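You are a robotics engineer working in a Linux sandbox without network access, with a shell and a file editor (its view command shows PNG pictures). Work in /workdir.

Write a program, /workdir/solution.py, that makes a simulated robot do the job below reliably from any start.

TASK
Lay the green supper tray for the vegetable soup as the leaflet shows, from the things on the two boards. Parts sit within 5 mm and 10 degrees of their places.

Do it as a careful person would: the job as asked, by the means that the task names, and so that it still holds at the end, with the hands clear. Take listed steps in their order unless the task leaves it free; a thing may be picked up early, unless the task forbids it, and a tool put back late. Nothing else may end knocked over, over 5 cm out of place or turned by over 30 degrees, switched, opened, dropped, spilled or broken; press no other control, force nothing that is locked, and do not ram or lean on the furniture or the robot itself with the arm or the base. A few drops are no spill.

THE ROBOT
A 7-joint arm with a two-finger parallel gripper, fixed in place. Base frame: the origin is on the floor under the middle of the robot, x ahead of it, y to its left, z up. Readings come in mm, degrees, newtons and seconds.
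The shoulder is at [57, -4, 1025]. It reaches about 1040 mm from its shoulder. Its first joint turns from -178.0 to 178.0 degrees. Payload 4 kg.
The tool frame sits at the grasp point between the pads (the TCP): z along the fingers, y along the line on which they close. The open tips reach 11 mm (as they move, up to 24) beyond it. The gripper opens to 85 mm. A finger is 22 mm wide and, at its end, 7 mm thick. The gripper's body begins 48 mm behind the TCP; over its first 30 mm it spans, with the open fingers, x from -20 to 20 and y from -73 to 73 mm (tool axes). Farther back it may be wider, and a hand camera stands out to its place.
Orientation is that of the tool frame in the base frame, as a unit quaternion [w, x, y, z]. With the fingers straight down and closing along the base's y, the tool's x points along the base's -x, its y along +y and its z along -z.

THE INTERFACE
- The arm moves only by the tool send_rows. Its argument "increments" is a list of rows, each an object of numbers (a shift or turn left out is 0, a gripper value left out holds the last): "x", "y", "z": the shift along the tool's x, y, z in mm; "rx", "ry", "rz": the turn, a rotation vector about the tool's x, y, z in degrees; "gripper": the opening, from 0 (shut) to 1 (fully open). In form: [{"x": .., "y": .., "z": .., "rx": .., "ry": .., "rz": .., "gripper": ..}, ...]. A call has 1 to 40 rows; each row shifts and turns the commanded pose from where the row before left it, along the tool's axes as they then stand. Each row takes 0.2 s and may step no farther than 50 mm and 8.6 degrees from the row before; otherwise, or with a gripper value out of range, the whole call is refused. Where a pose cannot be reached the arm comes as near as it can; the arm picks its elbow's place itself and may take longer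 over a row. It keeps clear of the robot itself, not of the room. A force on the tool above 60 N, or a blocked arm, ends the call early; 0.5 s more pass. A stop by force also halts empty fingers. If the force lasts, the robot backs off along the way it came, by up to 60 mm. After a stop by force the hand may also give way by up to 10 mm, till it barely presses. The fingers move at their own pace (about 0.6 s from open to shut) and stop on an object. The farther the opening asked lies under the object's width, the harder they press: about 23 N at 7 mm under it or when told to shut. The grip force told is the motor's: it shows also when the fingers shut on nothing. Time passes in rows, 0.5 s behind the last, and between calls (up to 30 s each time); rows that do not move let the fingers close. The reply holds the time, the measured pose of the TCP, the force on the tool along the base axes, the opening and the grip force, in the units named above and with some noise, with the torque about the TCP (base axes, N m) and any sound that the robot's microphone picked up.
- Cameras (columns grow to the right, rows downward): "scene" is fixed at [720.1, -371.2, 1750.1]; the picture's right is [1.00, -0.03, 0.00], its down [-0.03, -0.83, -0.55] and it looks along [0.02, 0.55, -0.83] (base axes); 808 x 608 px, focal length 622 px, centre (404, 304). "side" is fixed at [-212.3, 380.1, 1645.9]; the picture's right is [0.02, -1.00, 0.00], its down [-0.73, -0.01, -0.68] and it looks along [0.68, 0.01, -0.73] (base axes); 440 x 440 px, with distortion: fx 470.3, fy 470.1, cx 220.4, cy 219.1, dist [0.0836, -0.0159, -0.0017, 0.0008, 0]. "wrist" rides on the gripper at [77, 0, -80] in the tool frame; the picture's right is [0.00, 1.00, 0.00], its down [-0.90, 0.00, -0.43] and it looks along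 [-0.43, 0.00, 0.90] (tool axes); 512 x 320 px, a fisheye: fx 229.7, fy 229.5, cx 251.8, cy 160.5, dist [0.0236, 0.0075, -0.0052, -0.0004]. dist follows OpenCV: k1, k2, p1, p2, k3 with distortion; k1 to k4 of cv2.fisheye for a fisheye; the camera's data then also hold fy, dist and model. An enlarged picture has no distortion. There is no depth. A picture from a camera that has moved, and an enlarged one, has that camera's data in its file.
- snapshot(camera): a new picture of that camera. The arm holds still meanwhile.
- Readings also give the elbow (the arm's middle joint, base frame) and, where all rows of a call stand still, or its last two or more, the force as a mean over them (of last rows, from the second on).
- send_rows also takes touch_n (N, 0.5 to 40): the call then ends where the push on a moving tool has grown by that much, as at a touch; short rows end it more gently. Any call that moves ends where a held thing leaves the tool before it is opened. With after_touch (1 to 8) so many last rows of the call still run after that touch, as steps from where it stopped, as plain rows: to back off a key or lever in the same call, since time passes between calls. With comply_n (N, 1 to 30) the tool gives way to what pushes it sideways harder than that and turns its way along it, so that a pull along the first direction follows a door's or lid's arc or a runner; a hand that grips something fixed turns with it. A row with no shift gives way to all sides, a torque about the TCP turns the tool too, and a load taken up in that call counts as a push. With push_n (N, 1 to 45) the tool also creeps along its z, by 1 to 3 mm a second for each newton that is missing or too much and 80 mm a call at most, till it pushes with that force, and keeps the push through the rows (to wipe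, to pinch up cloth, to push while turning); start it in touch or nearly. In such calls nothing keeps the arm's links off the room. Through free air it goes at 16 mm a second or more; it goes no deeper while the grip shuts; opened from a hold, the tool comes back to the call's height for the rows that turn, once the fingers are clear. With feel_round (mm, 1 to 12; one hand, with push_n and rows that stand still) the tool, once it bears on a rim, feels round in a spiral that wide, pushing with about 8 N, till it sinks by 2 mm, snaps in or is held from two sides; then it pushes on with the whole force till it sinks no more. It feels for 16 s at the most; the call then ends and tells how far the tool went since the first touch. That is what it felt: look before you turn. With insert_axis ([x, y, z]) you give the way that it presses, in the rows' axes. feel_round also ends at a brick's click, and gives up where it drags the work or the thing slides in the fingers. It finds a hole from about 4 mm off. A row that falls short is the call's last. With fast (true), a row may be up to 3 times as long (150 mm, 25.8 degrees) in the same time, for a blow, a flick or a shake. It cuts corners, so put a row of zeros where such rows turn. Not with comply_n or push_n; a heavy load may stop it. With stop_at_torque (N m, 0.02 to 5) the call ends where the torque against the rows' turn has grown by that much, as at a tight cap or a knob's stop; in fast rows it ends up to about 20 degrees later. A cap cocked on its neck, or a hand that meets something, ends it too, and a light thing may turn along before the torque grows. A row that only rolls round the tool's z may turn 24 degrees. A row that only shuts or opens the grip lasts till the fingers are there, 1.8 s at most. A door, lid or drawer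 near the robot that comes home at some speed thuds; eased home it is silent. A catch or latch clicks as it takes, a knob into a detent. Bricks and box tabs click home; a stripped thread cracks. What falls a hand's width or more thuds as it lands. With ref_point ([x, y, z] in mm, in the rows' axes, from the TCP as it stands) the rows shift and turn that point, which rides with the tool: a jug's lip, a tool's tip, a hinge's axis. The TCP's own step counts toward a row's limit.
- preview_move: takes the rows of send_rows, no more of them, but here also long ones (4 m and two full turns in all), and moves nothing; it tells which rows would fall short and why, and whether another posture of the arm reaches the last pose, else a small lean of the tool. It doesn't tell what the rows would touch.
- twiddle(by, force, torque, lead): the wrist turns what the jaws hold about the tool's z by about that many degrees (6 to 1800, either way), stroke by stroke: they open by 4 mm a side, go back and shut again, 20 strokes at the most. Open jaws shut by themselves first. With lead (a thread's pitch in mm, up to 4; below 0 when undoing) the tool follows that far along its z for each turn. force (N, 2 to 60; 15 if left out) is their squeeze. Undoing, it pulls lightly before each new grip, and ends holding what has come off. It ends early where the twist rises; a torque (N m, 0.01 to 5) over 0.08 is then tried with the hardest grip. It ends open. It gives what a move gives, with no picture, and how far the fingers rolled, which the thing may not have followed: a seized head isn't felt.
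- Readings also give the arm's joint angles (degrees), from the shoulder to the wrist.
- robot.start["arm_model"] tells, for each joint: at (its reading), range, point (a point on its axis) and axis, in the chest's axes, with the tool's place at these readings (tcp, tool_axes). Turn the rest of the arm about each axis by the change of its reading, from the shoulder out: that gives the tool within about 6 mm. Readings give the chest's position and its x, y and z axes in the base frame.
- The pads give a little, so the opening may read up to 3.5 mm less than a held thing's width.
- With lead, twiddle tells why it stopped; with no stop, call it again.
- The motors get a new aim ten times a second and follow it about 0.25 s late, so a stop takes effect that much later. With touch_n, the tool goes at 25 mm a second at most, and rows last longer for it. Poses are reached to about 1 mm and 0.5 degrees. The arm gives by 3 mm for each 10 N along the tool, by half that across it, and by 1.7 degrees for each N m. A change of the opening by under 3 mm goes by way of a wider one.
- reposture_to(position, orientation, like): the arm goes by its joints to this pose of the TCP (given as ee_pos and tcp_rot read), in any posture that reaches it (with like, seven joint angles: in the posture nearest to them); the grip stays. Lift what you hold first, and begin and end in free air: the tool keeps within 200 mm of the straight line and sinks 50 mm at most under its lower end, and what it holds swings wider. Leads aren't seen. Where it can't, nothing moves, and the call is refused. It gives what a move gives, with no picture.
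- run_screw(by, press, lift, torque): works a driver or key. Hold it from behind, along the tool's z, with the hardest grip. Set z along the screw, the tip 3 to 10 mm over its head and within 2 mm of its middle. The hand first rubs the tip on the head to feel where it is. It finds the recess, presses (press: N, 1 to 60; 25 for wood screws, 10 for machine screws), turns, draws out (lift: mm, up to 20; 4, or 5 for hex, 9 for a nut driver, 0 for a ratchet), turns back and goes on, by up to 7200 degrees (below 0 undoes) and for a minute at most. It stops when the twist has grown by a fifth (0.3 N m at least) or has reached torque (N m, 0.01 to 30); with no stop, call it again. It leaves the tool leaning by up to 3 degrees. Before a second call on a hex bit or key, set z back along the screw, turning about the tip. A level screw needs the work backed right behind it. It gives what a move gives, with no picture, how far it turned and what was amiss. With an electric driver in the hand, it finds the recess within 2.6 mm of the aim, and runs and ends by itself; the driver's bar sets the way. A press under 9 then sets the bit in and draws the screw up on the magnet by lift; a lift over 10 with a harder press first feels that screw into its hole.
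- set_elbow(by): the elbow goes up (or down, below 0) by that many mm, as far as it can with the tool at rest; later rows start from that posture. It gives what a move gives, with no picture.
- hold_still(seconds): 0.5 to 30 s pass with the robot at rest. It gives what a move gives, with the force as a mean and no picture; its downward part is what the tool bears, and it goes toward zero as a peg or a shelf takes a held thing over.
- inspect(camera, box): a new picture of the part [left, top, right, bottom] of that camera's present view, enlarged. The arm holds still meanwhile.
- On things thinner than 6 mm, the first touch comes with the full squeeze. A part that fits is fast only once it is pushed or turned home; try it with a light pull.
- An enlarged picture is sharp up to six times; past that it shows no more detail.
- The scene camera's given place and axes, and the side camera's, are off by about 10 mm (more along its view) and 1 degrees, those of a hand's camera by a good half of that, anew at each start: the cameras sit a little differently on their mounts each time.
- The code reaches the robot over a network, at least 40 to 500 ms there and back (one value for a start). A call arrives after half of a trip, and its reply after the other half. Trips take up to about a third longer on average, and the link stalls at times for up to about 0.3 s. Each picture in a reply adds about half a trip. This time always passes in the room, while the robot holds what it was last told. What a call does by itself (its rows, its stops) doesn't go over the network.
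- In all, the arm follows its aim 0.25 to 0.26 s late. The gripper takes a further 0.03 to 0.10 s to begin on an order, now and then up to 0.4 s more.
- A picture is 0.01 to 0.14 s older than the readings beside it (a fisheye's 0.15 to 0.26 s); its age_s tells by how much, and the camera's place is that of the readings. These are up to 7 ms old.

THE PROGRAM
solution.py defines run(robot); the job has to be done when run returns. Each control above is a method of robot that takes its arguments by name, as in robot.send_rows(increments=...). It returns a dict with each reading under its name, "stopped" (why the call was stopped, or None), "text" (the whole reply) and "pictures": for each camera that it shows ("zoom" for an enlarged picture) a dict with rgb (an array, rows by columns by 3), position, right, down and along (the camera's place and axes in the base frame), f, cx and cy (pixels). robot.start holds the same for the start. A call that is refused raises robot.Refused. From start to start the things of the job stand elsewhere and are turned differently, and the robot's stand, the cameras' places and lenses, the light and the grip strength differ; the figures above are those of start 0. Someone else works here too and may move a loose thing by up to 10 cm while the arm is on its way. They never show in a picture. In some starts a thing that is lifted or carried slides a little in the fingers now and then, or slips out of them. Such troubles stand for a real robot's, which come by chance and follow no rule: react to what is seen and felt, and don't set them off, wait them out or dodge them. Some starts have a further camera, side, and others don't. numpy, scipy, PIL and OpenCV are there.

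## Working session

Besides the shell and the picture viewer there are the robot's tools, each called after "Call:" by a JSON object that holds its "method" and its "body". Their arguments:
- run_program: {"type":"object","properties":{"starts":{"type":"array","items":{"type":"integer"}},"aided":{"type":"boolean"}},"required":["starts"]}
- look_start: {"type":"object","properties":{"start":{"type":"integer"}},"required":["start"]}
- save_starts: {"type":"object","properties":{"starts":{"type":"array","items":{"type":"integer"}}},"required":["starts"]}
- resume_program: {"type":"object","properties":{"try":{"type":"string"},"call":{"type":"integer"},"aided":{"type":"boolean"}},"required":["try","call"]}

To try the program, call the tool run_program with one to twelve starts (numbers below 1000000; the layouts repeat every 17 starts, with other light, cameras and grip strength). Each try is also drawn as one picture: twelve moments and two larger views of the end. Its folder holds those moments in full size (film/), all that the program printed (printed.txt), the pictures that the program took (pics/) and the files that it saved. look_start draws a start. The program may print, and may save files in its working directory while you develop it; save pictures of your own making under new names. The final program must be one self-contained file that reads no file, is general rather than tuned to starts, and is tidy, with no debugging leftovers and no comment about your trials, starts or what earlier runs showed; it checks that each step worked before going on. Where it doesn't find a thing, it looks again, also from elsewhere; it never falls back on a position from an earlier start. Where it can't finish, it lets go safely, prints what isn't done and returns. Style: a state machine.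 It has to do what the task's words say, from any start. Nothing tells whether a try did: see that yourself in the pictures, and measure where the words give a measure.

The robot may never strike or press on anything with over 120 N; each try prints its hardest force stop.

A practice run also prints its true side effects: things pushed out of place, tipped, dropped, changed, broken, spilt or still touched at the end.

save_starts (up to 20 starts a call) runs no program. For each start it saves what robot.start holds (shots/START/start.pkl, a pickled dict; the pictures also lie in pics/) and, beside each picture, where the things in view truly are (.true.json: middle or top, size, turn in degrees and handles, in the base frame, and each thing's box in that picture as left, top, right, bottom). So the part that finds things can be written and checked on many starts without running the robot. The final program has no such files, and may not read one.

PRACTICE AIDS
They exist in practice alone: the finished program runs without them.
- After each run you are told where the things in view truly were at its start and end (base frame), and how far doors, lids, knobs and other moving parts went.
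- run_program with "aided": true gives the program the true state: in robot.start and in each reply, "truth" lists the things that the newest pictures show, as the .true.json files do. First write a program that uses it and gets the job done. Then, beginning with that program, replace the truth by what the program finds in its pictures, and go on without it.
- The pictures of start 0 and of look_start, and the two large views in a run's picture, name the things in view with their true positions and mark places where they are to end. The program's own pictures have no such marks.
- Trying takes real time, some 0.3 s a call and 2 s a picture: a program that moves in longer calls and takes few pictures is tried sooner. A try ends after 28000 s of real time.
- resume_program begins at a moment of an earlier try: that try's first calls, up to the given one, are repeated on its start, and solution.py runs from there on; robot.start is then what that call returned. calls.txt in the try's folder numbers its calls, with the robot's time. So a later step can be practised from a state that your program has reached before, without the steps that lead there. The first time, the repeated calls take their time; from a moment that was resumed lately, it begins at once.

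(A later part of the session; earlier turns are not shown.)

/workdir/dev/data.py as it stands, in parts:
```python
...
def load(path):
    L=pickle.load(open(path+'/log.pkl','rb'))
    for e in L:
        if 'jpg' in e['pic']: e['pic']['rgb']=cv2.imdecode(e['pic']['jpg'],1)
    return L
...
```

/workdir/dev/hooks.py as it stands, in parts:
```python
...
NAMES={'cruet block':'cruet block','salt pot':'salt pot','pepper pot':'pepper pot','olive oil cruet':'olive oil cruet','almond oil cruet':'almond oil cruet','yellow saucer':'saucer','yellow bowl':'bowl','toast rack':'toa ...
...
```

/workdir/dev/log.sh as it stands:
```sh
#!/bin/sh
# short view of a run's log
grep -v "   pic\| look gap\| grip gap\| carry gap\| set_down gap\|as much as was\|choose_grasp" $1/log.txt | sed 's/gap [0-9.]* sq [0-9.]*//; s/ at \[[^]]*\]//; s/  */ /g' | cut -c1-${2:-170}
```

View /workdir/runs/015_start7/film.png

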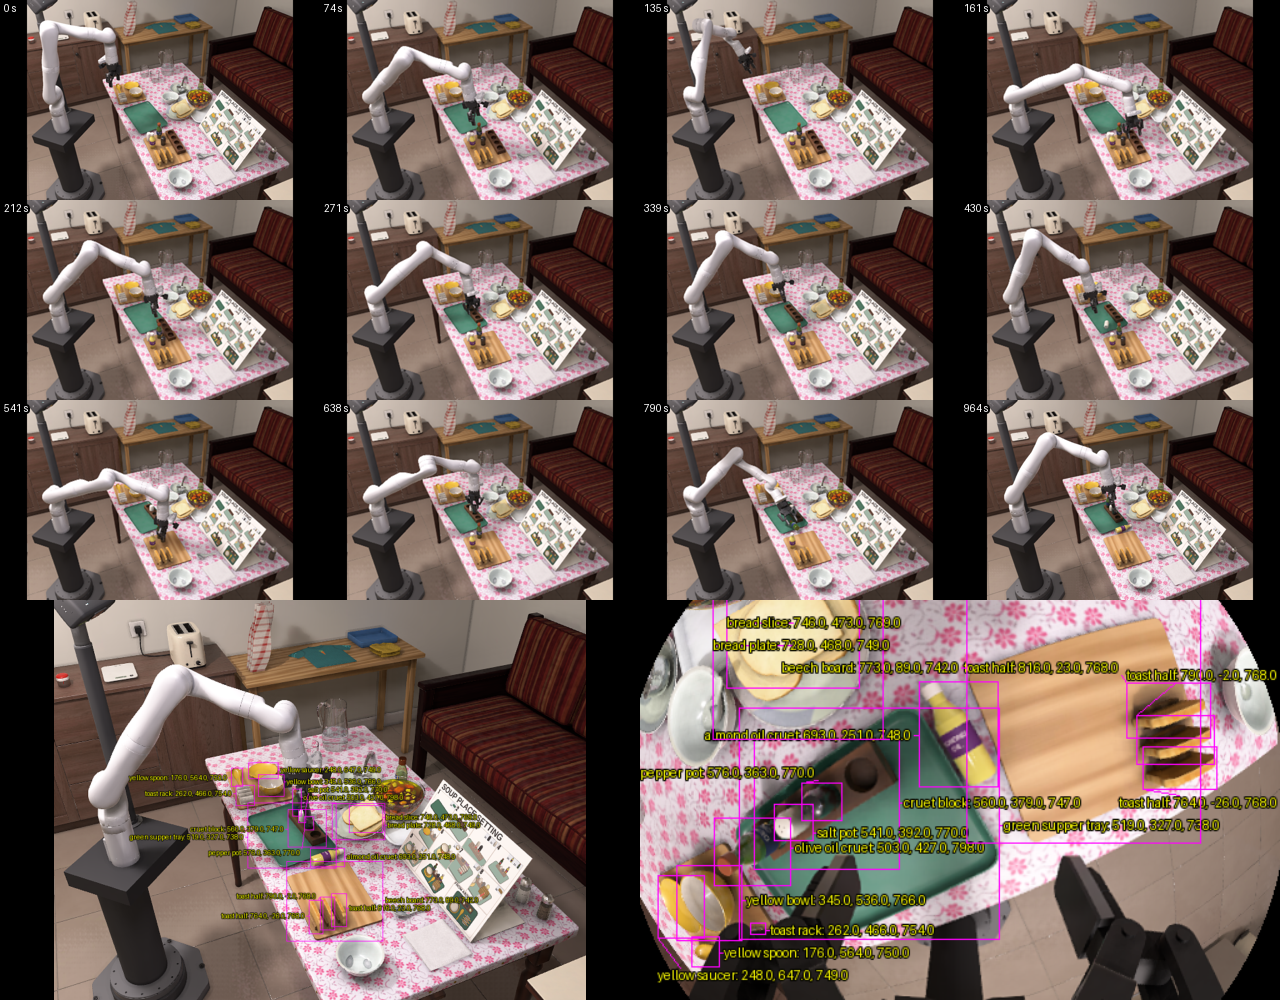

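```bash
cd /workdir; f(){ sh dev/log.sh $1 200 | grep -v "route\|recover\|SETBACK it sl\|0.00/0.00/0.0" | sed -n '/INJECTED/,$p' | cut -c1-135; }; f runs/015_start8 | grep -v "track.* n1 \|release" | head -130
```

```text
 172.4 INJECTED DROP [582. 343. 779.] height 35
 198.7 track cruet block n3 0.09/0.00/0.8 NOTGOOD lean 4 moved 2.8 ERR [-219.6 202.3 -6.6] tilt 4/0 yaw 1.5 2.0s
 198.7 search cruet block n3 0.84/0.64/3.0 lean 0 ERR [ 0.4 -0. -0.6] tilt 0/0 yaw 0.5 5.1s
 224.7 track cruet block n3 0.87/0.64/3.0 lean 0 moved 0.1 ERR [ 0.4 -0.2 -0.6] tilt 0/0 yaw 0.5 2.4s
 224.7 cruet block reach score 24.0 pick -43 [-14. -15. 0.] place -41
 285.4 cruet block next_step misplaced [1. 0.] out/side 0.4 0.8 ERR [ 0.1 0.2 -0.8] tilt 0/0 yaw -0.1
 291.3 salt pot reach score 28.2 pick 0 [0. 0. 0.] place 4
 301.3 search salt pot n1 0.19/0.86/1.0 NOTGOOD lean 0 ERR [-36.7 -0.4 -8.5] tilt 0/0 0.8s
 322.0 INJECTED DROP [548. 302. 810.] height 49
 348.7 track salt pot n3 0.45/0.03/2.3 NOTGOOD lean 10 moved 23.3 ERR [ 4.7 93. -18. ] tilt 10/0 1.5s
 348.7 search salt pot n3 0.66/0.77/3.0 lean 0 ERR [0. 0.2 0.2] tilt 0/0 2.5s
 370.5 track salt pot n3 0.74/0.83/3.0 lean 0 moved 0.6 ERR [-0.1 0.3 0.8] tilt 0/0 1.8s
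 370.5 salt pot reach score 28.8 pick 31 [0. 0. 0.] place 34
 418.1 SETBACK it stops short of its place
 438.8 salt pot next_step misplaced [1.1 0. ] out/side -0.0 -1.1 ERR [-0.4 0.1 -0.8] tilt 0/0
 445.0 search pepper pot n1 0.67/0.60/1.0 lean 0 ERR [0. 0.4 0.5] tilt 0/0 0.7s
 445.0 pepper pot reach score 26.9 pick 0 [-0. -0. 0.] place 4
 475.9 INJECTED DROP [601. 329. 820.] height 59
 503.0 track pepper pot n3 0.29/0.49/2.1 NOTGOOD lean 7 moved 23.7 ERR [-40.9 30.1 -18.2] tilt 7/0 1.9s
 503.0 search pepper pot n3 0.28/0.73/1.9 NOTGOOD lean 13 ERR [-211.9 -111.8 -2.2] tilt 13/0 2.7s
 503.0 search pepper pot n3 0.41/0.65/2.1 lean 87 ERR [-206.1 -123.5 -27.2] tilt 87/0 yaw 18.9 14.7s
 503.0 search pepper pot n3 0.71/0.66/2.2 lean 4 ERR [-1.3 1.3 0.3] tilt 4/0 1.3s
 541.1 track pepper pot n3 0.76/0.69/2.4 lean 2 moved 1.4 ERR [0. 1. 0.1] tilt 2/0 1.7s
 541.1 DOUBT cruet block
 541.1 track cruet block n3 0.46/0.52/2.4 lean 0 moved 4.5 ERR [ 34.6 -30.2 -0.8] tilt 0/0 yaw 0.2 1.3s
 541.1 search cruet block n3 0.75/0.59/2.2 lean 0 ERR [-0.3 -0. -0.8] tilt 0/0 yaw 0.1 3.7s
 566.0 track cruet block n3 0.47/0.52/2.5 lean 0 moved 4.6 ERR [ 34.5 -30.1 -0.8] tilt 0/0 yaw 0.0 2.1s
 566.0 search cruet block n3 0.81/0.62/2.8 lean 0 ERR [-0.4 0.1 -0.8] tilt 0/0 yaw -0.1 3.6s
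 566.0 pepper pot reach score 20.6 pick -44 [-7. -7. 0.] place -41
 627.5 pepper pot next_step misplaced [1.9 0. ] out/side 1.9 -0.2 ERR [-0. -0. -0.8] tilt 0/0
 633.6 olive oil cruet reach score 34.5 pick -0 [0. 0. 0.] place -11
 662.5 INJECTED DROP [634. 188. 824.] height 35
 687.3 track olive oil cruet n3 0.21/0.05/0.3 NOTGOOD lean 2 moved 1.5 ERR [-135.6 233.5 38.1] tilt 2/104 1.8s
 687.3 search olive oil cruet n3 0.53/0.58/3.0 lean 105 ERR [ 0. 0.6 -0.1] tilt 105/104 yaw -60.2 12.4s
 730.6 track olive oil cruet n3 0.58/0.61/3.0 lean 106 moved 0.7 ERR [-0.1 0.5 0.6] tilt 106/104 yaw -60.5 1.8s
 730.6 olive oil cruet reach score 24.3 pick -38 [-37. -48. 0.] place -41
 746.1 search olive oil cruet n1 0.66/0.68/0.9 lean 106 ERR [-0.4 1. 0.8] tilt 106/104 yaw -60.6 2.9s
 797.5 olive oil cruet next_step misplaced [1.2 0. ] out/side -1.1 0.4 ERR [ 0.1 0. -1.3] tilt 0/0
 804.4 almond oil cruet reach score 34.9 pick -0 [-0. -0. 0.] place -11
 836.7 INJECTED DROP [641. 260. 818.] height 29
 863.0 track almond oil cruet n3 0.33/0.09/2.6 NOTGOOD lean 10 moved 13.8 ERR [ 40.1 156.2 31.4] tilt 10/90 1.7s
 863.0 search almond oil cruet n3 0.65/0.64/3.0 lean 91 ERR [-0.6 0.1 0.8] tilt 91/90 yaw 68.4 12.2s
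 897.9 track almond oil cruet n3 0.71/0.63/3.0 lean 91 moved 0.4 ERR [-0.7 0.2 0.4] tilt 91/90 yaw 58.4 1.6s
 897.9 almond oil cruet reach score 23.9 pick -33 [-25. -38. 0.] place -56
 964.2 DOUBT pepper pot
 964.2 almond oil cruet next_step misplaced [0.9 0. ] out/side 0.7 -0.4 ERR [-0.3 -0.2 -1.3] tilt 0/0
 972.1 saucer reach score 24.0 pick -15 [ 43. -12. 0.] place -11
1000.4 INJECTED DROP [301. 634. 798.] height 52
1028.2 track saucer n3 0.24/0.00/0.3 NOTGOOD lean 10 moved 15.7 ERR [ 148.8 -291.5 -13.3] tilt 10/0 1.7s
1028.2 search saucer n3 0.90/0.88/3.0 lean 0 ERR [ 0.2 0.6 -1.1] tilt 0/0 3.1s
1051.4 track saucer n3 0.87/0.89/3.0 lean 0 moved 0.3 ERR [ 0.4 0.4 -1. ] tilt 0/0 1.9s
1051.4 saucer reach score 23.2 pick -15 [ 48. -13. 0.] place -11
1123.3 reposture [ 33. 15. -11. 100. 5. 54. -9.]
1128.0 saucer next_step misplaced [0.1 0. ] out/side -0.1 0.0 ERR [-0.3 -0.4 -0.8] tilt 0/0
1133.8 bowl reach score 35.5 pick 60 [-4. -8. 0.] place 64
1163.2 INJECTED DROP [409. 377. 799.] height 41
1188.6 track bowl n3 0.25/0.01/3.0 NOTGOOD lean 12 moved 16.1 ERR [ 49.5 -76.9 -19.2] tilt 12/22 1.9s
1188.6 search bowl n3 0.77/0.81/3.0 lean 22 ERR [-0.2 -0.5 0.3] tilt 22/22 3.2s
1211.7 track bowl n3 0.81/0.83/3.0 lean 23 moved 0.1 ERR [-0.2 -0.4 0.2] tilt 23/22 1.9s
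1211.7 DOUBT toast rack
1211.7 track toast rack n3 0.58/0.94/2.3 lean 0 moved 6.4 ERR [-1.1 0.2 0.5] tilt 0/0 yaw -0.2 0.6s
1211.7 search toast rack n3 0.58/0.94/2.3 lean 0 ERR [-1.2 0.2 0.5] tilt 0/0 yaw -0.2 5.6s
1238.1 track toast rack n3 0.59/0.89/2.7 lean 0 moved 6.2 ERR [-0.9 0.1 0.5] tilt 0/0 yaw -0.0 1.4s
1238.1 search toast rack n3 0.59/0.89/2.7 lean 0 ERR [-0.9 0.1 0.5] tilt 0/0 yaw -0.0 5.8s
1238.1 bowl reach score 35.4 pick 45 [ -8. -11. 0.] place 34
1298.2 bowl next_step misplaced [1. 0.] out/side -0.3 1.0 ERR [-0.7 0.4 -0.3] tilt 0/0
1303.5 search toast rack n1 0.67/0.90/1.0 lean 0 ERR [-1.2 0.3 0.5] tilt 0/0 yaw -0.0 1.9s
1303.5 toast rack reach score 32.0 pick 135 [4. 4. 0.] place 49
1314.6 search toast rack n1 0.62/0.90/1.0 lean 0 ERR [-1. -0.4 0.5] tilt 0/0 yaw -0.2 2.2s
1337.6 INJECTED DROP [390. 406. 829.] height 82
1349.2 reposture [ 56. 17. -9. 89. 5. 63. -10.]
1370.4 track toast rack n3 0.02/0.00/1.0 NOTGOOD lean 1 moved 1.6 ERR [ 208.7 -216.9 -10.4] tilt 1/4 yaw -69.1 1.5s
1370.4 search toast rack n3 0.59/0.85/3.0 lean 4 ERR [-0.3 -0. -0.3] tilt 4/4 yaw -0.4 8.5s
1370.4 search toast rack n3 0.48/0.64/2.8 lean 3 ERR [ 11.1 -22.7 1.6] tilt 3/4 yaw -0.2 5.8s
1403.9 track toast rack n3 0.61/0.86/3.0 lean 4 moved 1.2 ERR [-0.4 -0. 0.9] tilt 4/4 yaw -0.6 0.9s
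1403.9 toast rack reach score 32.7 pick 117 [ 2. -1. 0.] place 49
1410.6 search toast rack n1 0.68/0.59/1.0 lean 4 ERR [-0.3 -0.6 -0.1] tilt 4/4 yaw -0.4 1.3s
1452.8 search toast rack n1 0.59/0.66/1.0 lean 0 ERR [ 0.2 0.4 -0.3] tilt 0/0 yaw -0.2 2.0s
1452.8 toast rack next_step misplaced [1.5 0.2] out/side 0.5 -1.4 ERR [ 0.2 0.4 -0.3] tilt 0/0 yaw -0.2
1460.9 far toast reach score 19.2 pick -43 [-10. -11. 0.] place -41
1487.4 INJECTED DROP [675. 97. 788.] height 28
1514.2 track far toast n3 0.21/0.01/2.8 NOTGOOD lean 4 moved 4.6 ERR [-97.6 155.3 4. ] tilt 4/0 yaw 0.6 1.3s
1514.2 search far toast n3 0.61/0.79/3.0 lean 1 ERR [-0.9 0.7 0.7] tilt 1/0 yaw 0.5 7.7s
1541.8 track far toast n3 0.60/0.81/3.0 lean 1 moved 2.6 ERR [ 0.1 0.8 -1.7] tilt 1/0 yaw 0.3 1.3s
1541.8 far toast reach score 26.9 pick -42 [-7. -7. 0.] place -41
1598.3 far toast next_step misplaced [0.6 0.2] out/side -0.5 -0.2 ERR [-0.6 0.8 -0.8] tilt 0/0 yaw -0.0
1604.4 middle toast reach score 16.5 pick -43 [-17. -18. 0.] place -42
1632.9 INJECTED DROP [718. 63. 788.] height 28
1659.5 track middle toast n3 0.21/0.02/2.0 NOTGOOD lean 3 moved 2.2 ERR [-18.1 -19.9 0.4] tilt 3/0 yaw -1.9 1.4s
1659.5 search middle toast n3 0.68/0.80/3.0 lean 1 ERR [-0.7 0.6 -0.4] tilt 1/0 yaw -0.1 7.4s
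1686.5 track middle toast n3 0.63/0.81/3.0 lean 1 moved 1.6 ERR [-0.1 0.6 -2. ] tilt 1/0 yaw -0.3 1.2s
1686.5 middle toast reach score 18.1 pick -43 [-7. -7. 0.] place -42
1699.0 search middle toast n1 0.72/0.86/1.0 lean 0 ERR [-0. 0. -0.] tilt 0/0 yaw -0.1 1.8s
1745.4 middle toast next_step misplaced [2.6 0. ] out/side -2.5 0.8 ERR [-0.2 0.7 -0.8] tilt 0/0 yaw -0.2
1751.2 near toast reach score 24.0 pick -43 [-7. -7. 0.] place -42
1783.0 INJECTED DROP [565. 193. 827.] height 67
1810.5 track near toast n3 0.78/0.77/2.8 lean 0 moved 4.3 ERR [-0.3 -0.2 0.1] tilt 0/0 yaw -0.2 1.3s
1830.1 track near toast n3 0.79/0.78/2.8 lean 0 moved 0.7 ERR [ 0. 0.1 -0.4] tilt 0/0 yaw -0.4 1.2s
1830.1 SETBACK the hand cannot get at it
1842.6 reposture [16. 18. -7. 90. 4. 61. -5.]
1846.7 SETBACK the hand cannot get at it
1852.6 SETBACK the hand cannot get at it
1858.8 SETBACK the hand cannot get at it
1865.1 SETBACK the hand cannot get at it
1871.2 SETBACK the hand cannot get at it
1871.2 near toast give_up 
1871.2 near toast withdraw 
1876.0 FINAL [('cruet ', 50.6, 0.5), ('salt p', 3.7, 0.0), ('pepper', 1.8, 0.0), ('olive ', 1.6, 0.0), ('almond', 0.9, 0.0), ('saucer',
```

View /workdir/runs/015_start8/film.png

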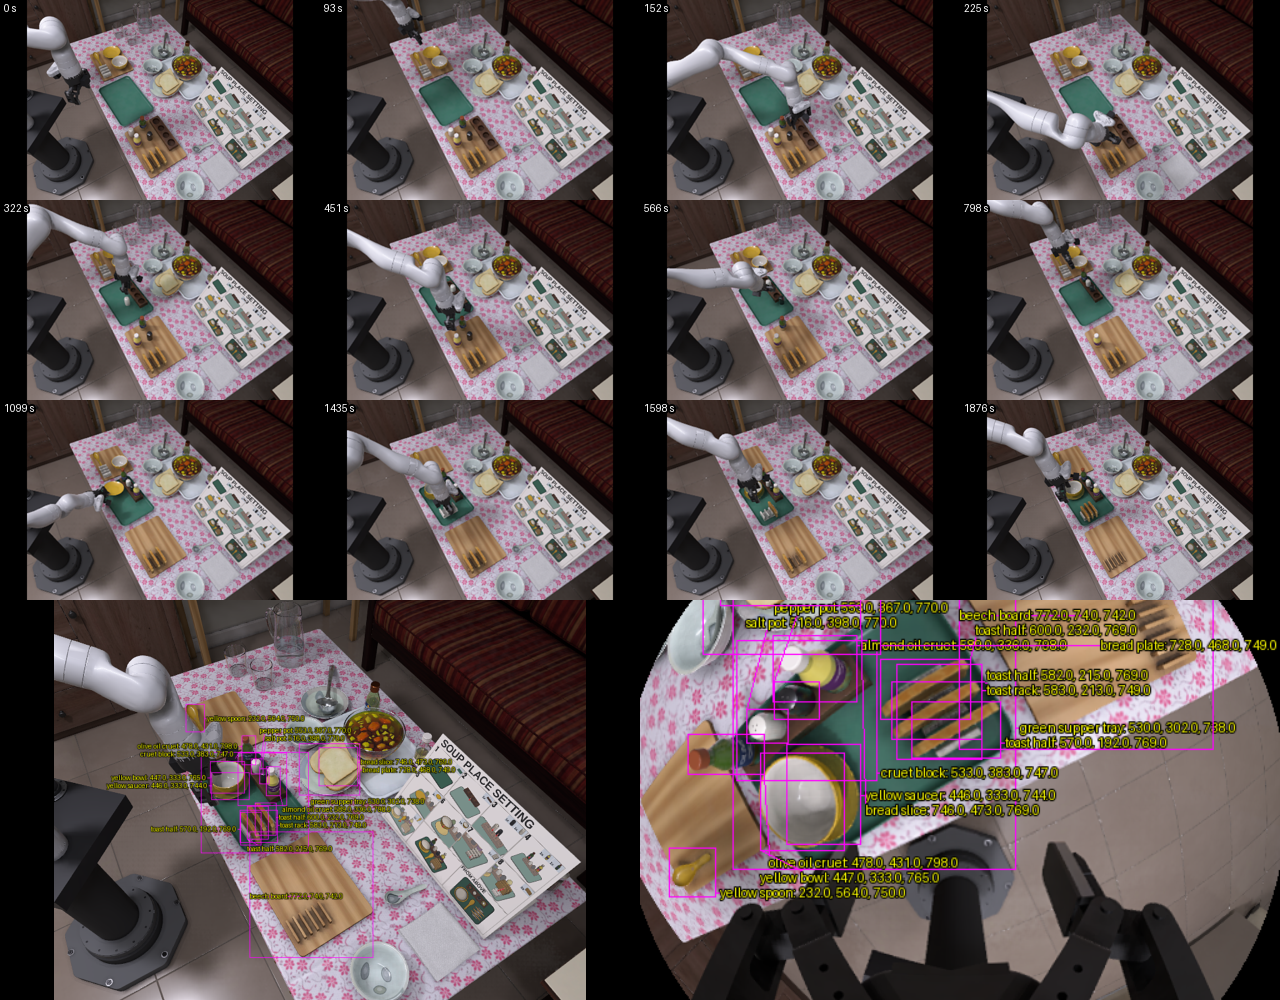

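```bash
cd /workdir; cat > dev/mv.py <<'E'
from dev.lib import *
# when did each thing move while not near the hand?
T=pickle.load(open(sys.argv[1]+'/trace.pkl','rb')); last={}
for t,st,tool,gap,sq,F,j,truth in T:
    for q in truth or []:
        n=q['name']
        if n in('toast half','beech board','tumbler','bread slice') or 'piece' in n: continue
        c=np.array(q['centre'])
        if n in last and np.linalg.norm(c-last[n][1])>=float(sys.argv[2]) and not (NAMES.get(n,'?') in st and any(k in st for k in('grip','carry','set_down','put_back'))):
            print(f"{last[n][0]:.0f}-{t:.0f} {st}: {n} {last[n][1]} -> {c} yaw {last[n][2]}->{q.get('yaw')} tcp {last[n][3]} -> {tool[:3,3].round()}")
        last[n]=(t,c,q.get('yaw'),tool[:3,3].round())
E
python -m dev.mv runs/015_start8 2.5; echo; python -m dev.mv runs/015_start7 2.5; echo;  python -m dev.mv runs/014_start3 2.5;  echo;  python -m dev.mv runs/014_start2 2.5
```

```text
16-20  survey: soup bowl [618. 575. 758.] -> [980. -93. 758.] yaw -45.0->-53.0 tcp [409. 252. 962.] -> [662.  68. 971.]
16-20  survey: soup spoon [638. 557. 768.] -> [1015.  124.  741.] yaw -48.0->37.0 tcp [409. 252. 962.] -> [662.  68. 971.]
20-24  survey: soup spoon [1015.  124.  741.] -> [638. 557. 768.] yaw 37.0->-48.0 tcp [662.  68. 971.] -> [495. 324. 990.]
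20-24  survey: soup bowl [980. -93. 758.] -> [618. 575. 758.] yaw -53.0->-45.0 tcp [662.  68. 971.] -> [495. 324. 990.]
29-74  survey: soup bowl [618. 575. 758.] -> [980. -93. 758.] yaw -45.0->-53.0 tcp [424. 260. 970.] -> [714.  70. 962.]
34-74  survey: soup spoon [638. 557. 768.] -> [1015.  124.  741.] yaw -48.0->37.0 tcp [521. 256. 984.] -> [714.  70. 962.]
79-93  survey: soup bowl [980. -93. 758.] -> [618. 575. 758.] yaw -53.0->-45.0 tcp [708. -19. 940.] -> [291. 522. 960.]
79-97  survey: soup spoon [1015.  124.  741.] -> [638. 557. 768.] yaw 37.0->-48.0 tcp [708. -19. 940.] -> [361. 465. 937.]
97-142 cruet block look: soup spoon [638. 557. 768.] -> [1015.  124.  741.] yaw -48.0->37.0 tcp [361. 465. 937.] -> [743. 135. 900.]
97-199 cruet block look: soup bowl [618. 575. 758.] -> [980. -93. 758.] yaw -45.0->-53.0 tcp [361. 465. 937.] -> [756.  29. 938.]
254-263 cruet block carry: soup spoon [1015.  124.  741.] -> [638. 557. 768.] yaw 37.0->-48.0 tcp [782. 164. 801.] -> [560. 362. 796.]
287-301 salt pot reach: soup spoon [638. 557. 768.] -> [1015.  124.  741.] yaw -48.0->37.0 tcp [521. 320. 892.] -> [642.  95. 836.]
316-322 salt pot carry: soup spoon [1015.  124.  741.] -> [638. 557. 768.] yaw 37.0->-48.0 tcp [640.  94. 817.] -> [546. 317. 830.]
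232-341 salt pot look: soup bowl [980. -93. 758.] -> [618. 575. 758.] yaw -53.0->-45.0 tcp [755.  44. 911.] -> [438. 378. 936.]
418-421 salt pot recover: salt pot [556. 369. 788.] -> [555. 369. 807.] yaw -36.0->-36.0 tcp [556. 369. 809.] -> [555. 369. 828.]
441-445 pepper pot look: soup spoon [638. 557. 768.] -> [1015.  124.  741.] yaw -48.0->37.0 tcp [505. 336. 916.] -> [680.  91. 918.]
441-445 pepper pot look: soup bowl [618. 575. 758.] -> [980. -93. 758.] yaw -45.0->-53.0 tcp [505. 336. 916.] -> [680.  91. 918.]
469-476 pepper pot carry: cruet block [573. 352. 747.] -> [534. 382. 747.] yaw -41.0->-41.0 tcp [740.  98. 817.] -> [596. 333. 839.]
469-476 pepper pot carry: salt pot [556. 367. 770.] -> [517. 397. 770.] yaw -36.0->-36.0 tcp [740.  98. 817.] -> [596. 333. 839.]
485-490 pepper pot look: soup spoon [1015.  124.  741.] -> [638. 557. 768.] yaw 37.0->-48.0 tcp [679.  91. 942.] -> [542. 303. 964.]
485-495 pepper pot look: soup bowl [980. -93. 758.] -> [618. 575. 758.] yaw -53.0->-45.0 tcp [679.  91. 942.] -> [488. 397. 935.]
785-786 olive oil cruet release: olive oil cruet [480. 429. 799.] -> [478. 431. 798.] yaw -67.0->-67.0 tcp [490. 421. 815.] -> [489. 421. 815.]
799-804 almond oil cruet look: soup bowl [618. 575. 758.] -> [980. -93. 758.] yaw -45.0->-53.0 tcp [433. 389. 942.] -> [630.  42. 943.]
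799-804 almond oil cruet look: soup spoon [638. 557. 768.] -> [1015.  124.  741.] yaw -48.0->37.0 tcp [433. 389. 942.] -> [630.  42. 943.]
831-855 almond oil cruet look: soup spoon [1015.  124.  741.] -> [638. 557. 768.] yaw 37.0->-48.0 tcp [691.  46. 838.] -> [533. 346. 935.]
846-1028 saucer look: soup bowl [980. -93. 758.] -> [618. 575. 758.] yaw -53.0->-45.0 tcp [632.  42. 971.] -> [373. 523. 937.]
1158-1163 bowl carry: toast rack [326. 472. 754.] -> [322. 476. 754.] yaw 45.0->45.0 tcp [359. 573. 827.] -> [371. 387. 831.]
1424-1461 far toast look: soup bowl [618. 575. 758.] -> [980. -93. 758.] yaw -45.0->-53.0 tcp [373. 432. 799.] -> [736. -14. 914.]
1424-1461 far toast look: soup spoon [638. 557. 768.] -> [1015.  124.  741.] yaw -48.0->37.0 tcp [373. 432. 799.] -> [736. -14. 914.]
1793-1803 near toast look: soup spoon [1015.  124.  741.] -> [638. 557. 768.] yaw 37.0->-48.0 tcp [711. -40. 941.] -> [469. 271. 936.]

20-38  survey: soup bowl [ 932. -122.  758.] -> [618. 575. 758.] yaw -44.0->-45.0 tcp [742.  24. 967.] -> [278. 395. 970.]
20-38  survey: soup spoon [1015.  124.  741.] -> [638. 557. 768.] yaw 37.0->-48.0 tcp [742.  24. 967.] -> [278. 395. 970.]
38-74  survey: soup bowl [618. 575. 758.] -> [ 932. -122.  758.] yaw -45.0->-44.0 tcp [278. 395. 970.] -> [712.  82. 960.]
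38-74  survey: soup spoon [638. 557. 768.] -> [1015.  124.  741.] yaw -48.0->37.0 tcp [278. 395. 970.] -> [712.  82. 960.]
78-97  survey: soup bowl [ 932. -122.  758.] -> [618. 575. 758.] yaw -44.0->-45.0 tcp [708. -10. 937.] -> [316. 462. 937.]
78-97  survey: soup spoon [1015.  124.  741.] -> [638. 557. 768.] yaw 37.0->-48.0 tcp [708. -10. 937.] -> [316. 462. 937.]
97-142 cruet block look: soup spoon [638. 557. 768.] -> [1015.  124.  741.] yaw -48.0->37.0 tcp [316. 462. 937.] -> [748. 141. 899.]
182-192 cruet block look: soup spoon [1015.  124.  741.] -> [638. 557. 768.] yaw 37.0->-48.0 tcp [748. 144. 926.] -> [566. 356. 936.]
192-226 cruet block look: soup spoon [638. 557. 768.] -> [1015.  124.  741.] yaw -48.0->37.0 tcp [566. 356. 936.] -> [690. 138. 877.]
234-264 cruet block carry: soup spoon [1015.  124.  741.] -> [638. 557. 768.] yaw 37.0->-48.0 tcp [690. 138. 877.] -> [557. 378. 790.]
270-272 cruet block release: green supper tray [517. 325. 738.] -> [519. 327. 738.] yaw -40.0->-40.0 tcp [558. 379. 763.] -> [558. 378. 763.]
270-272 cruet block release: cruet block [561. 377. 747.] -> [563. 379. 747.] yaw -40.0->-40.0 tcp [558. 379. 763.] -> [558. 378. 763.]
512-516 pepper pot look: soup bowl [618. 575. 758.] -> [ 932. -122.  758.] yaw -45.0->-44.0 tcp [494. 358. 916.] -> [683. 107. 916.]
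512-516 pepper pot look: soup spoon [638. 557. 768.] -> [1015.  124.  741.] yaw -48.0->37.0 tcp [494. 358. 916.] -> [683. 107. 916.]
606-634 pepper pot carry: soup spoon [1015.  124.  741.] -> [638. 557. 768.] yaw 37.0->-48.0 tcp [624.  36. 889.] -> [580. 362. 828.]
696-698 olive oil cruet recover: olive oil cruet [664. 198. 795.] -> [623. 246. 758.] yaw -26.0->72.0 tcp [652. 198. 868.] -> [654. 200. 909.]
661-718 olive oil cruet look: soup spoon [638. 557. 768.] -> [1015.  124.  741.] yaw -48.0->37.0 tcp [528. 330. 916.] -> [625.  77. 938.]
718-755 olive oil cruet look: soup spoon [1015.  124.  741.] -> [638. 557. 768.] yaw 37.0->-48.0 tcp [625.  77. 938.] -> [544. 309. 879.]
718-808 olive oil cruet carry: soup bowl [ 932. -122.  758.] -> [618. 575. 758.] yaw -44.0->-45.0 tcp [625.  77. 938.] -> [516. 417. 849.]
838-843 almond oil cruet look: soup bowl [618. 575. 758.] -> [ 932. -122.  758.] yaw -45.0->-44.0 tcp [459. 386. 944.] -> [631.  60. 946.]
838-843 almond oil cruet look: soup spoon [638. 557. 768.] -> [1015.  124.  741.] yaw -48.0->37.0 tcp [459. 386. 944.] -> [631.  60. 946.]
870-873 almond oil cruet recover: almond oil cruet [692. 170. 799.] -> [693. 251. 748.] yaw -47.0->140.0 tcp [690. 177. 860.] -> [688. 177. 900.]

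15-19  survey: soup bowl [618. 575. 758.] -> [ 942. -110.  758.] yaw -45.0->-40.0 tcp [436. 269. 962.] -> [672.  67. 969.]
15-19  survey: soup spoon [638. 557. 768.] -> [1015.  124.  741.] yaw -48.0->37.0 tcp [436. 269. 962.] -> [672.  67. 969.]
19-24  survey: soup spoon [1015.  124.  741.] -> [638. 557. 768.] yaw 37.0->-48.0 tcp [672.  67. 969.] -> [523. 341. 991.]
19-29  survey: soup bowl [ 942. -110.  758.] -> [618. 575. 758.] yaw -40.0->-45.0 tcp [672.  67. 969.] -> [449. 277. 970.]
39-75  survey: soup bowl [618. 575. 758.] -> [ 942. -110.  758.] yaw -45.0->-40.0 tcp [254. 477. 970.] -> [697.  59. 962.]
29-75  survey: soup spoon [638. 557. 768.] -> [1015.  124.  741.] yaw -48.0->37.0 tcp [449. 277. 970.] -> [697.  59. 962.]
80-100  survey: soup bowl [ 942. -110.  758.] -> [618. 575. 758.] yaw -40.0->-45.0 tcp [690. -32. 938.] -> [337. 448. 940.]
80-100  survey: soup spoon [1015.  124.  741.] -> [638. 557. 768.] yaw 37.0->-48.0 tcp [690. -32. 938.] -> [337. 448. 940.]
100-146 cruet block look: soup spoon [638. 557. 768.] -> [1015.  124.  741.] yaw -48.0->37.0 tcp [337. 448. 940.] -> [728. 121. 900.]
100-146 cruet block look: soup bowl [618. 575. 758.] -> [ 942. -110.  758.] yaw -45.0->-40.0 tcp [337. 448. 940.] -> [728. 121. 900.]
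152-157 cruet block reach: cruet block [787. 130. 752.] -> [835.  76. 752.] yaw -44.0->-44.0 tcp [728. 121. 900.] -> [810. 109. 806.]
194-204 cruet block carry: soup spoon [1015.  124.  741.] -> [638. 557. 768.] yaw 37.0->-48.0 tcp [815.  96. 800.] -> [582. 388. 793.]
234-248 salt pot reach: soup spoon [638. 557. 768.] -> [1015.  124.  741.] yaw -48.0->37.0 tcp [550. 334. 893.] -> [624.  84. 836.]
267-275 salt pot carry: soup spoon [1015.  124.  741.] -> [638. 557. 768.] yaw 37.0->-48.0 tcp [625.  83. 818.] -> [582. 381. 828.]
295-299 pepper pot look: soup spoon [638. 557. 768.] -> [1015.  124.  741.] yaw -48.0->37.0 tcp [533. 349. 916.] -> [665.  79. 916.]
325-397 olive oil cruet carry: soup spoon [1015.  124.  741.] -> [638. 557. 768.] yaw 37.0->-48.0 tcp [724.  87. 818.] -> [550. 419. 849.]
325-397 olive oil cruet carry: soup bowl [ 942. -110.  758.] -> [618. 575. 758.] yaw -40.0->-45.0 tcp [724.  87. 818.] -> [550. 419. 849.]
423-428 almond oil cruet look: soup bowl [618. 575. 758.] -> [ 942. -110.  758.] yaw -45.0->-40.0 tcp [502. 381. 943.] -> [618.  32. 945.]
423-439 almond oil cruet reach: soup spoon [638. 557. 768.] -> [1015.  124.  741.] yaw -48.0->37.0 tcp [502. 381. 943.] -> [677.  36. 892.]
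458-540 saucer carry: soup spoon [1015.  124.  741.] -> [638. 557. 768.] yaw 37.0->-48.0 tcp [675.  36. 838.] -> [455. 298. 811.]
458-540 saucer carry: soup bowl [ 942. -110.  758.] -> [618. 575. 758.] yaw -40.0->-45.0 tcp [675.  36. 838.] -> [455. 298. 811.]
566-568 saucer recover: yellow saucer [492. 304. 792.] -> [493. 305. 812.] yaw 40.0->40.0 tcp [553. 283. 826.] -> [553. 283. 846.]
569-571 saucer recover: yellow saucer [492. 305. 811.] -> [490. 304. 830.] yaw 40.0->40.0 tcp [553. 284. 844.] -> [551. 282. 864.]
573-575 saucer recover: yellow saucer [495. 306. 831.] -> [493. 306. 849.] yaw 40.0->40.0 tcp [555. 284. 865.] -> [552. 284. 884.]
670-672 saucer release: yellow saucer [514. 318. 749.] -> [514. 316. 744.] yaw -18.0->-19.0 tcp [529. 255. 780.] -> [530. 251. 763.]
954-994 far toast look: soup bowl [618. 575. 758.] -> [ 942. -110.  758.] yaw -45.0->-40.0 tcp [295. 454. 794.] -> [746.  -0. 914.]
954-994 far toast look: soup spoon [638. 557. 768.] -> [1015.  124.  741.] yaw -48.0->37.0 tcp [295. 454. 794.] -> [746.  -0. 914.]

72-86  survey: soup spoon [638. 557. 768.] -> [1015.  124.  741.] yaw -48.0->37.0 tcp [326. 468. 938.] -> [702.  66. 962.]
72-86  survey: soup bowl [618. 575. 758.] -> [ 967. -146.  758.] yaw -45.0->-37.0 tcp [326. 468. 938.] -> [702.  66. 962.]
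163-172 cruet block carry: soup spoon [1015.  124.  741.] -> [638. 557. 768.] yaw 37.0->-48.0 tcp [776. 157. 800.] -> [564. 404. 796.]
91-172 cruet block carry: soup bowl [ 967. -146.  758.] -> [618. 575. 758.] yaw -37.0->-45.0 tcp [695. -24. 939.] -> [564. 404. 796.]
257-262 pepper pot look: soup spoon [638. 557. 768.] -> [1015.  124.  741.] yaw -48.0->37.0 tcp [518. 366. 916.] -> [671.  91. 916.]
257-262 pepper pot look: soup bowl [618. 575. 758.] -> [ 967. -146.  758.] yaw -45.0->-37.0 tcp [518. 366. 916.] -> [671.  91. 916.]
289-316 pepper pot look: soup spoon [1015.  124.  741.] -> [638. 557. 768.] yaw 37.0->-48.0 tcp [729.  98. 817.] -> [548. 332. 916.]
289-360 olive oil cruet carry: soup bowl [ 967. -146.  758.] -> [618. 575. 758.] yaw -37.0->-45.0 tcp [729.  98. 817.] -> [533. 436. 843.]
383-388 almond oil cruet look: soup bowl [618. 575. 758.] -> [ 967. -146.  758.] yaw -45.0->-37.0 tcp [487. 399. 943.] -> [618.  45. 944.]
383-398 almond oil cruet reach: soup spoon [638. 557. 768.] -> [1015.  124.  741.] yaw -48.0->37.0 tcp [487. 399. 943.] -> [677.  50. 890.]
413-489 saucer carry: soup spoon [1015.  124.  741.] -> [638. 557. 768.] yaw 37.0->-48.0 tcp [678.  50. 835.] -> [452. 320. 814.]
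413-489 saucer carry: soup bowl [ 967. -146.  758.] -> [618. 575. 758.] yaw -37.0->-45.0 tcp [678.  50. 835.] -> [452. 320. 814.]
504-506 saucer release: yellow saucer [454. 381. 751.] -> [454. 380. 744.] yaw -29.0->-30.0 tcp [452. 319. 788.] -> [451. 313. 762.]
673-709 far toast look: soup bowl [618. 575. 758.] -> [ 967. -146.  758.] yaw -45.0->-37.0 tcp [290. 471. 793.] -> [743.   4. 912.]
648-709 far toast look: soup spoon [638. 557. 768.] -> [1015.  124.  741.] yaw -48.0->37.0 tcp [258. 422. 900.] -> [743.   4. 912.]
873-954 spoon carry: soup spoon [1015.  124.  741.] -> [638. 557. 768.] yaw 37.0->-48.0 tcp [748. -41. 824.] -> [482. 269. 788.]
873-977 spoon look: soup bowl [ 967. -146.  758.] -> [618. 575. 758.] yaw -37.0->-45.0 tcp [748. -41. 824.] -> [464. 271. 892.]
```

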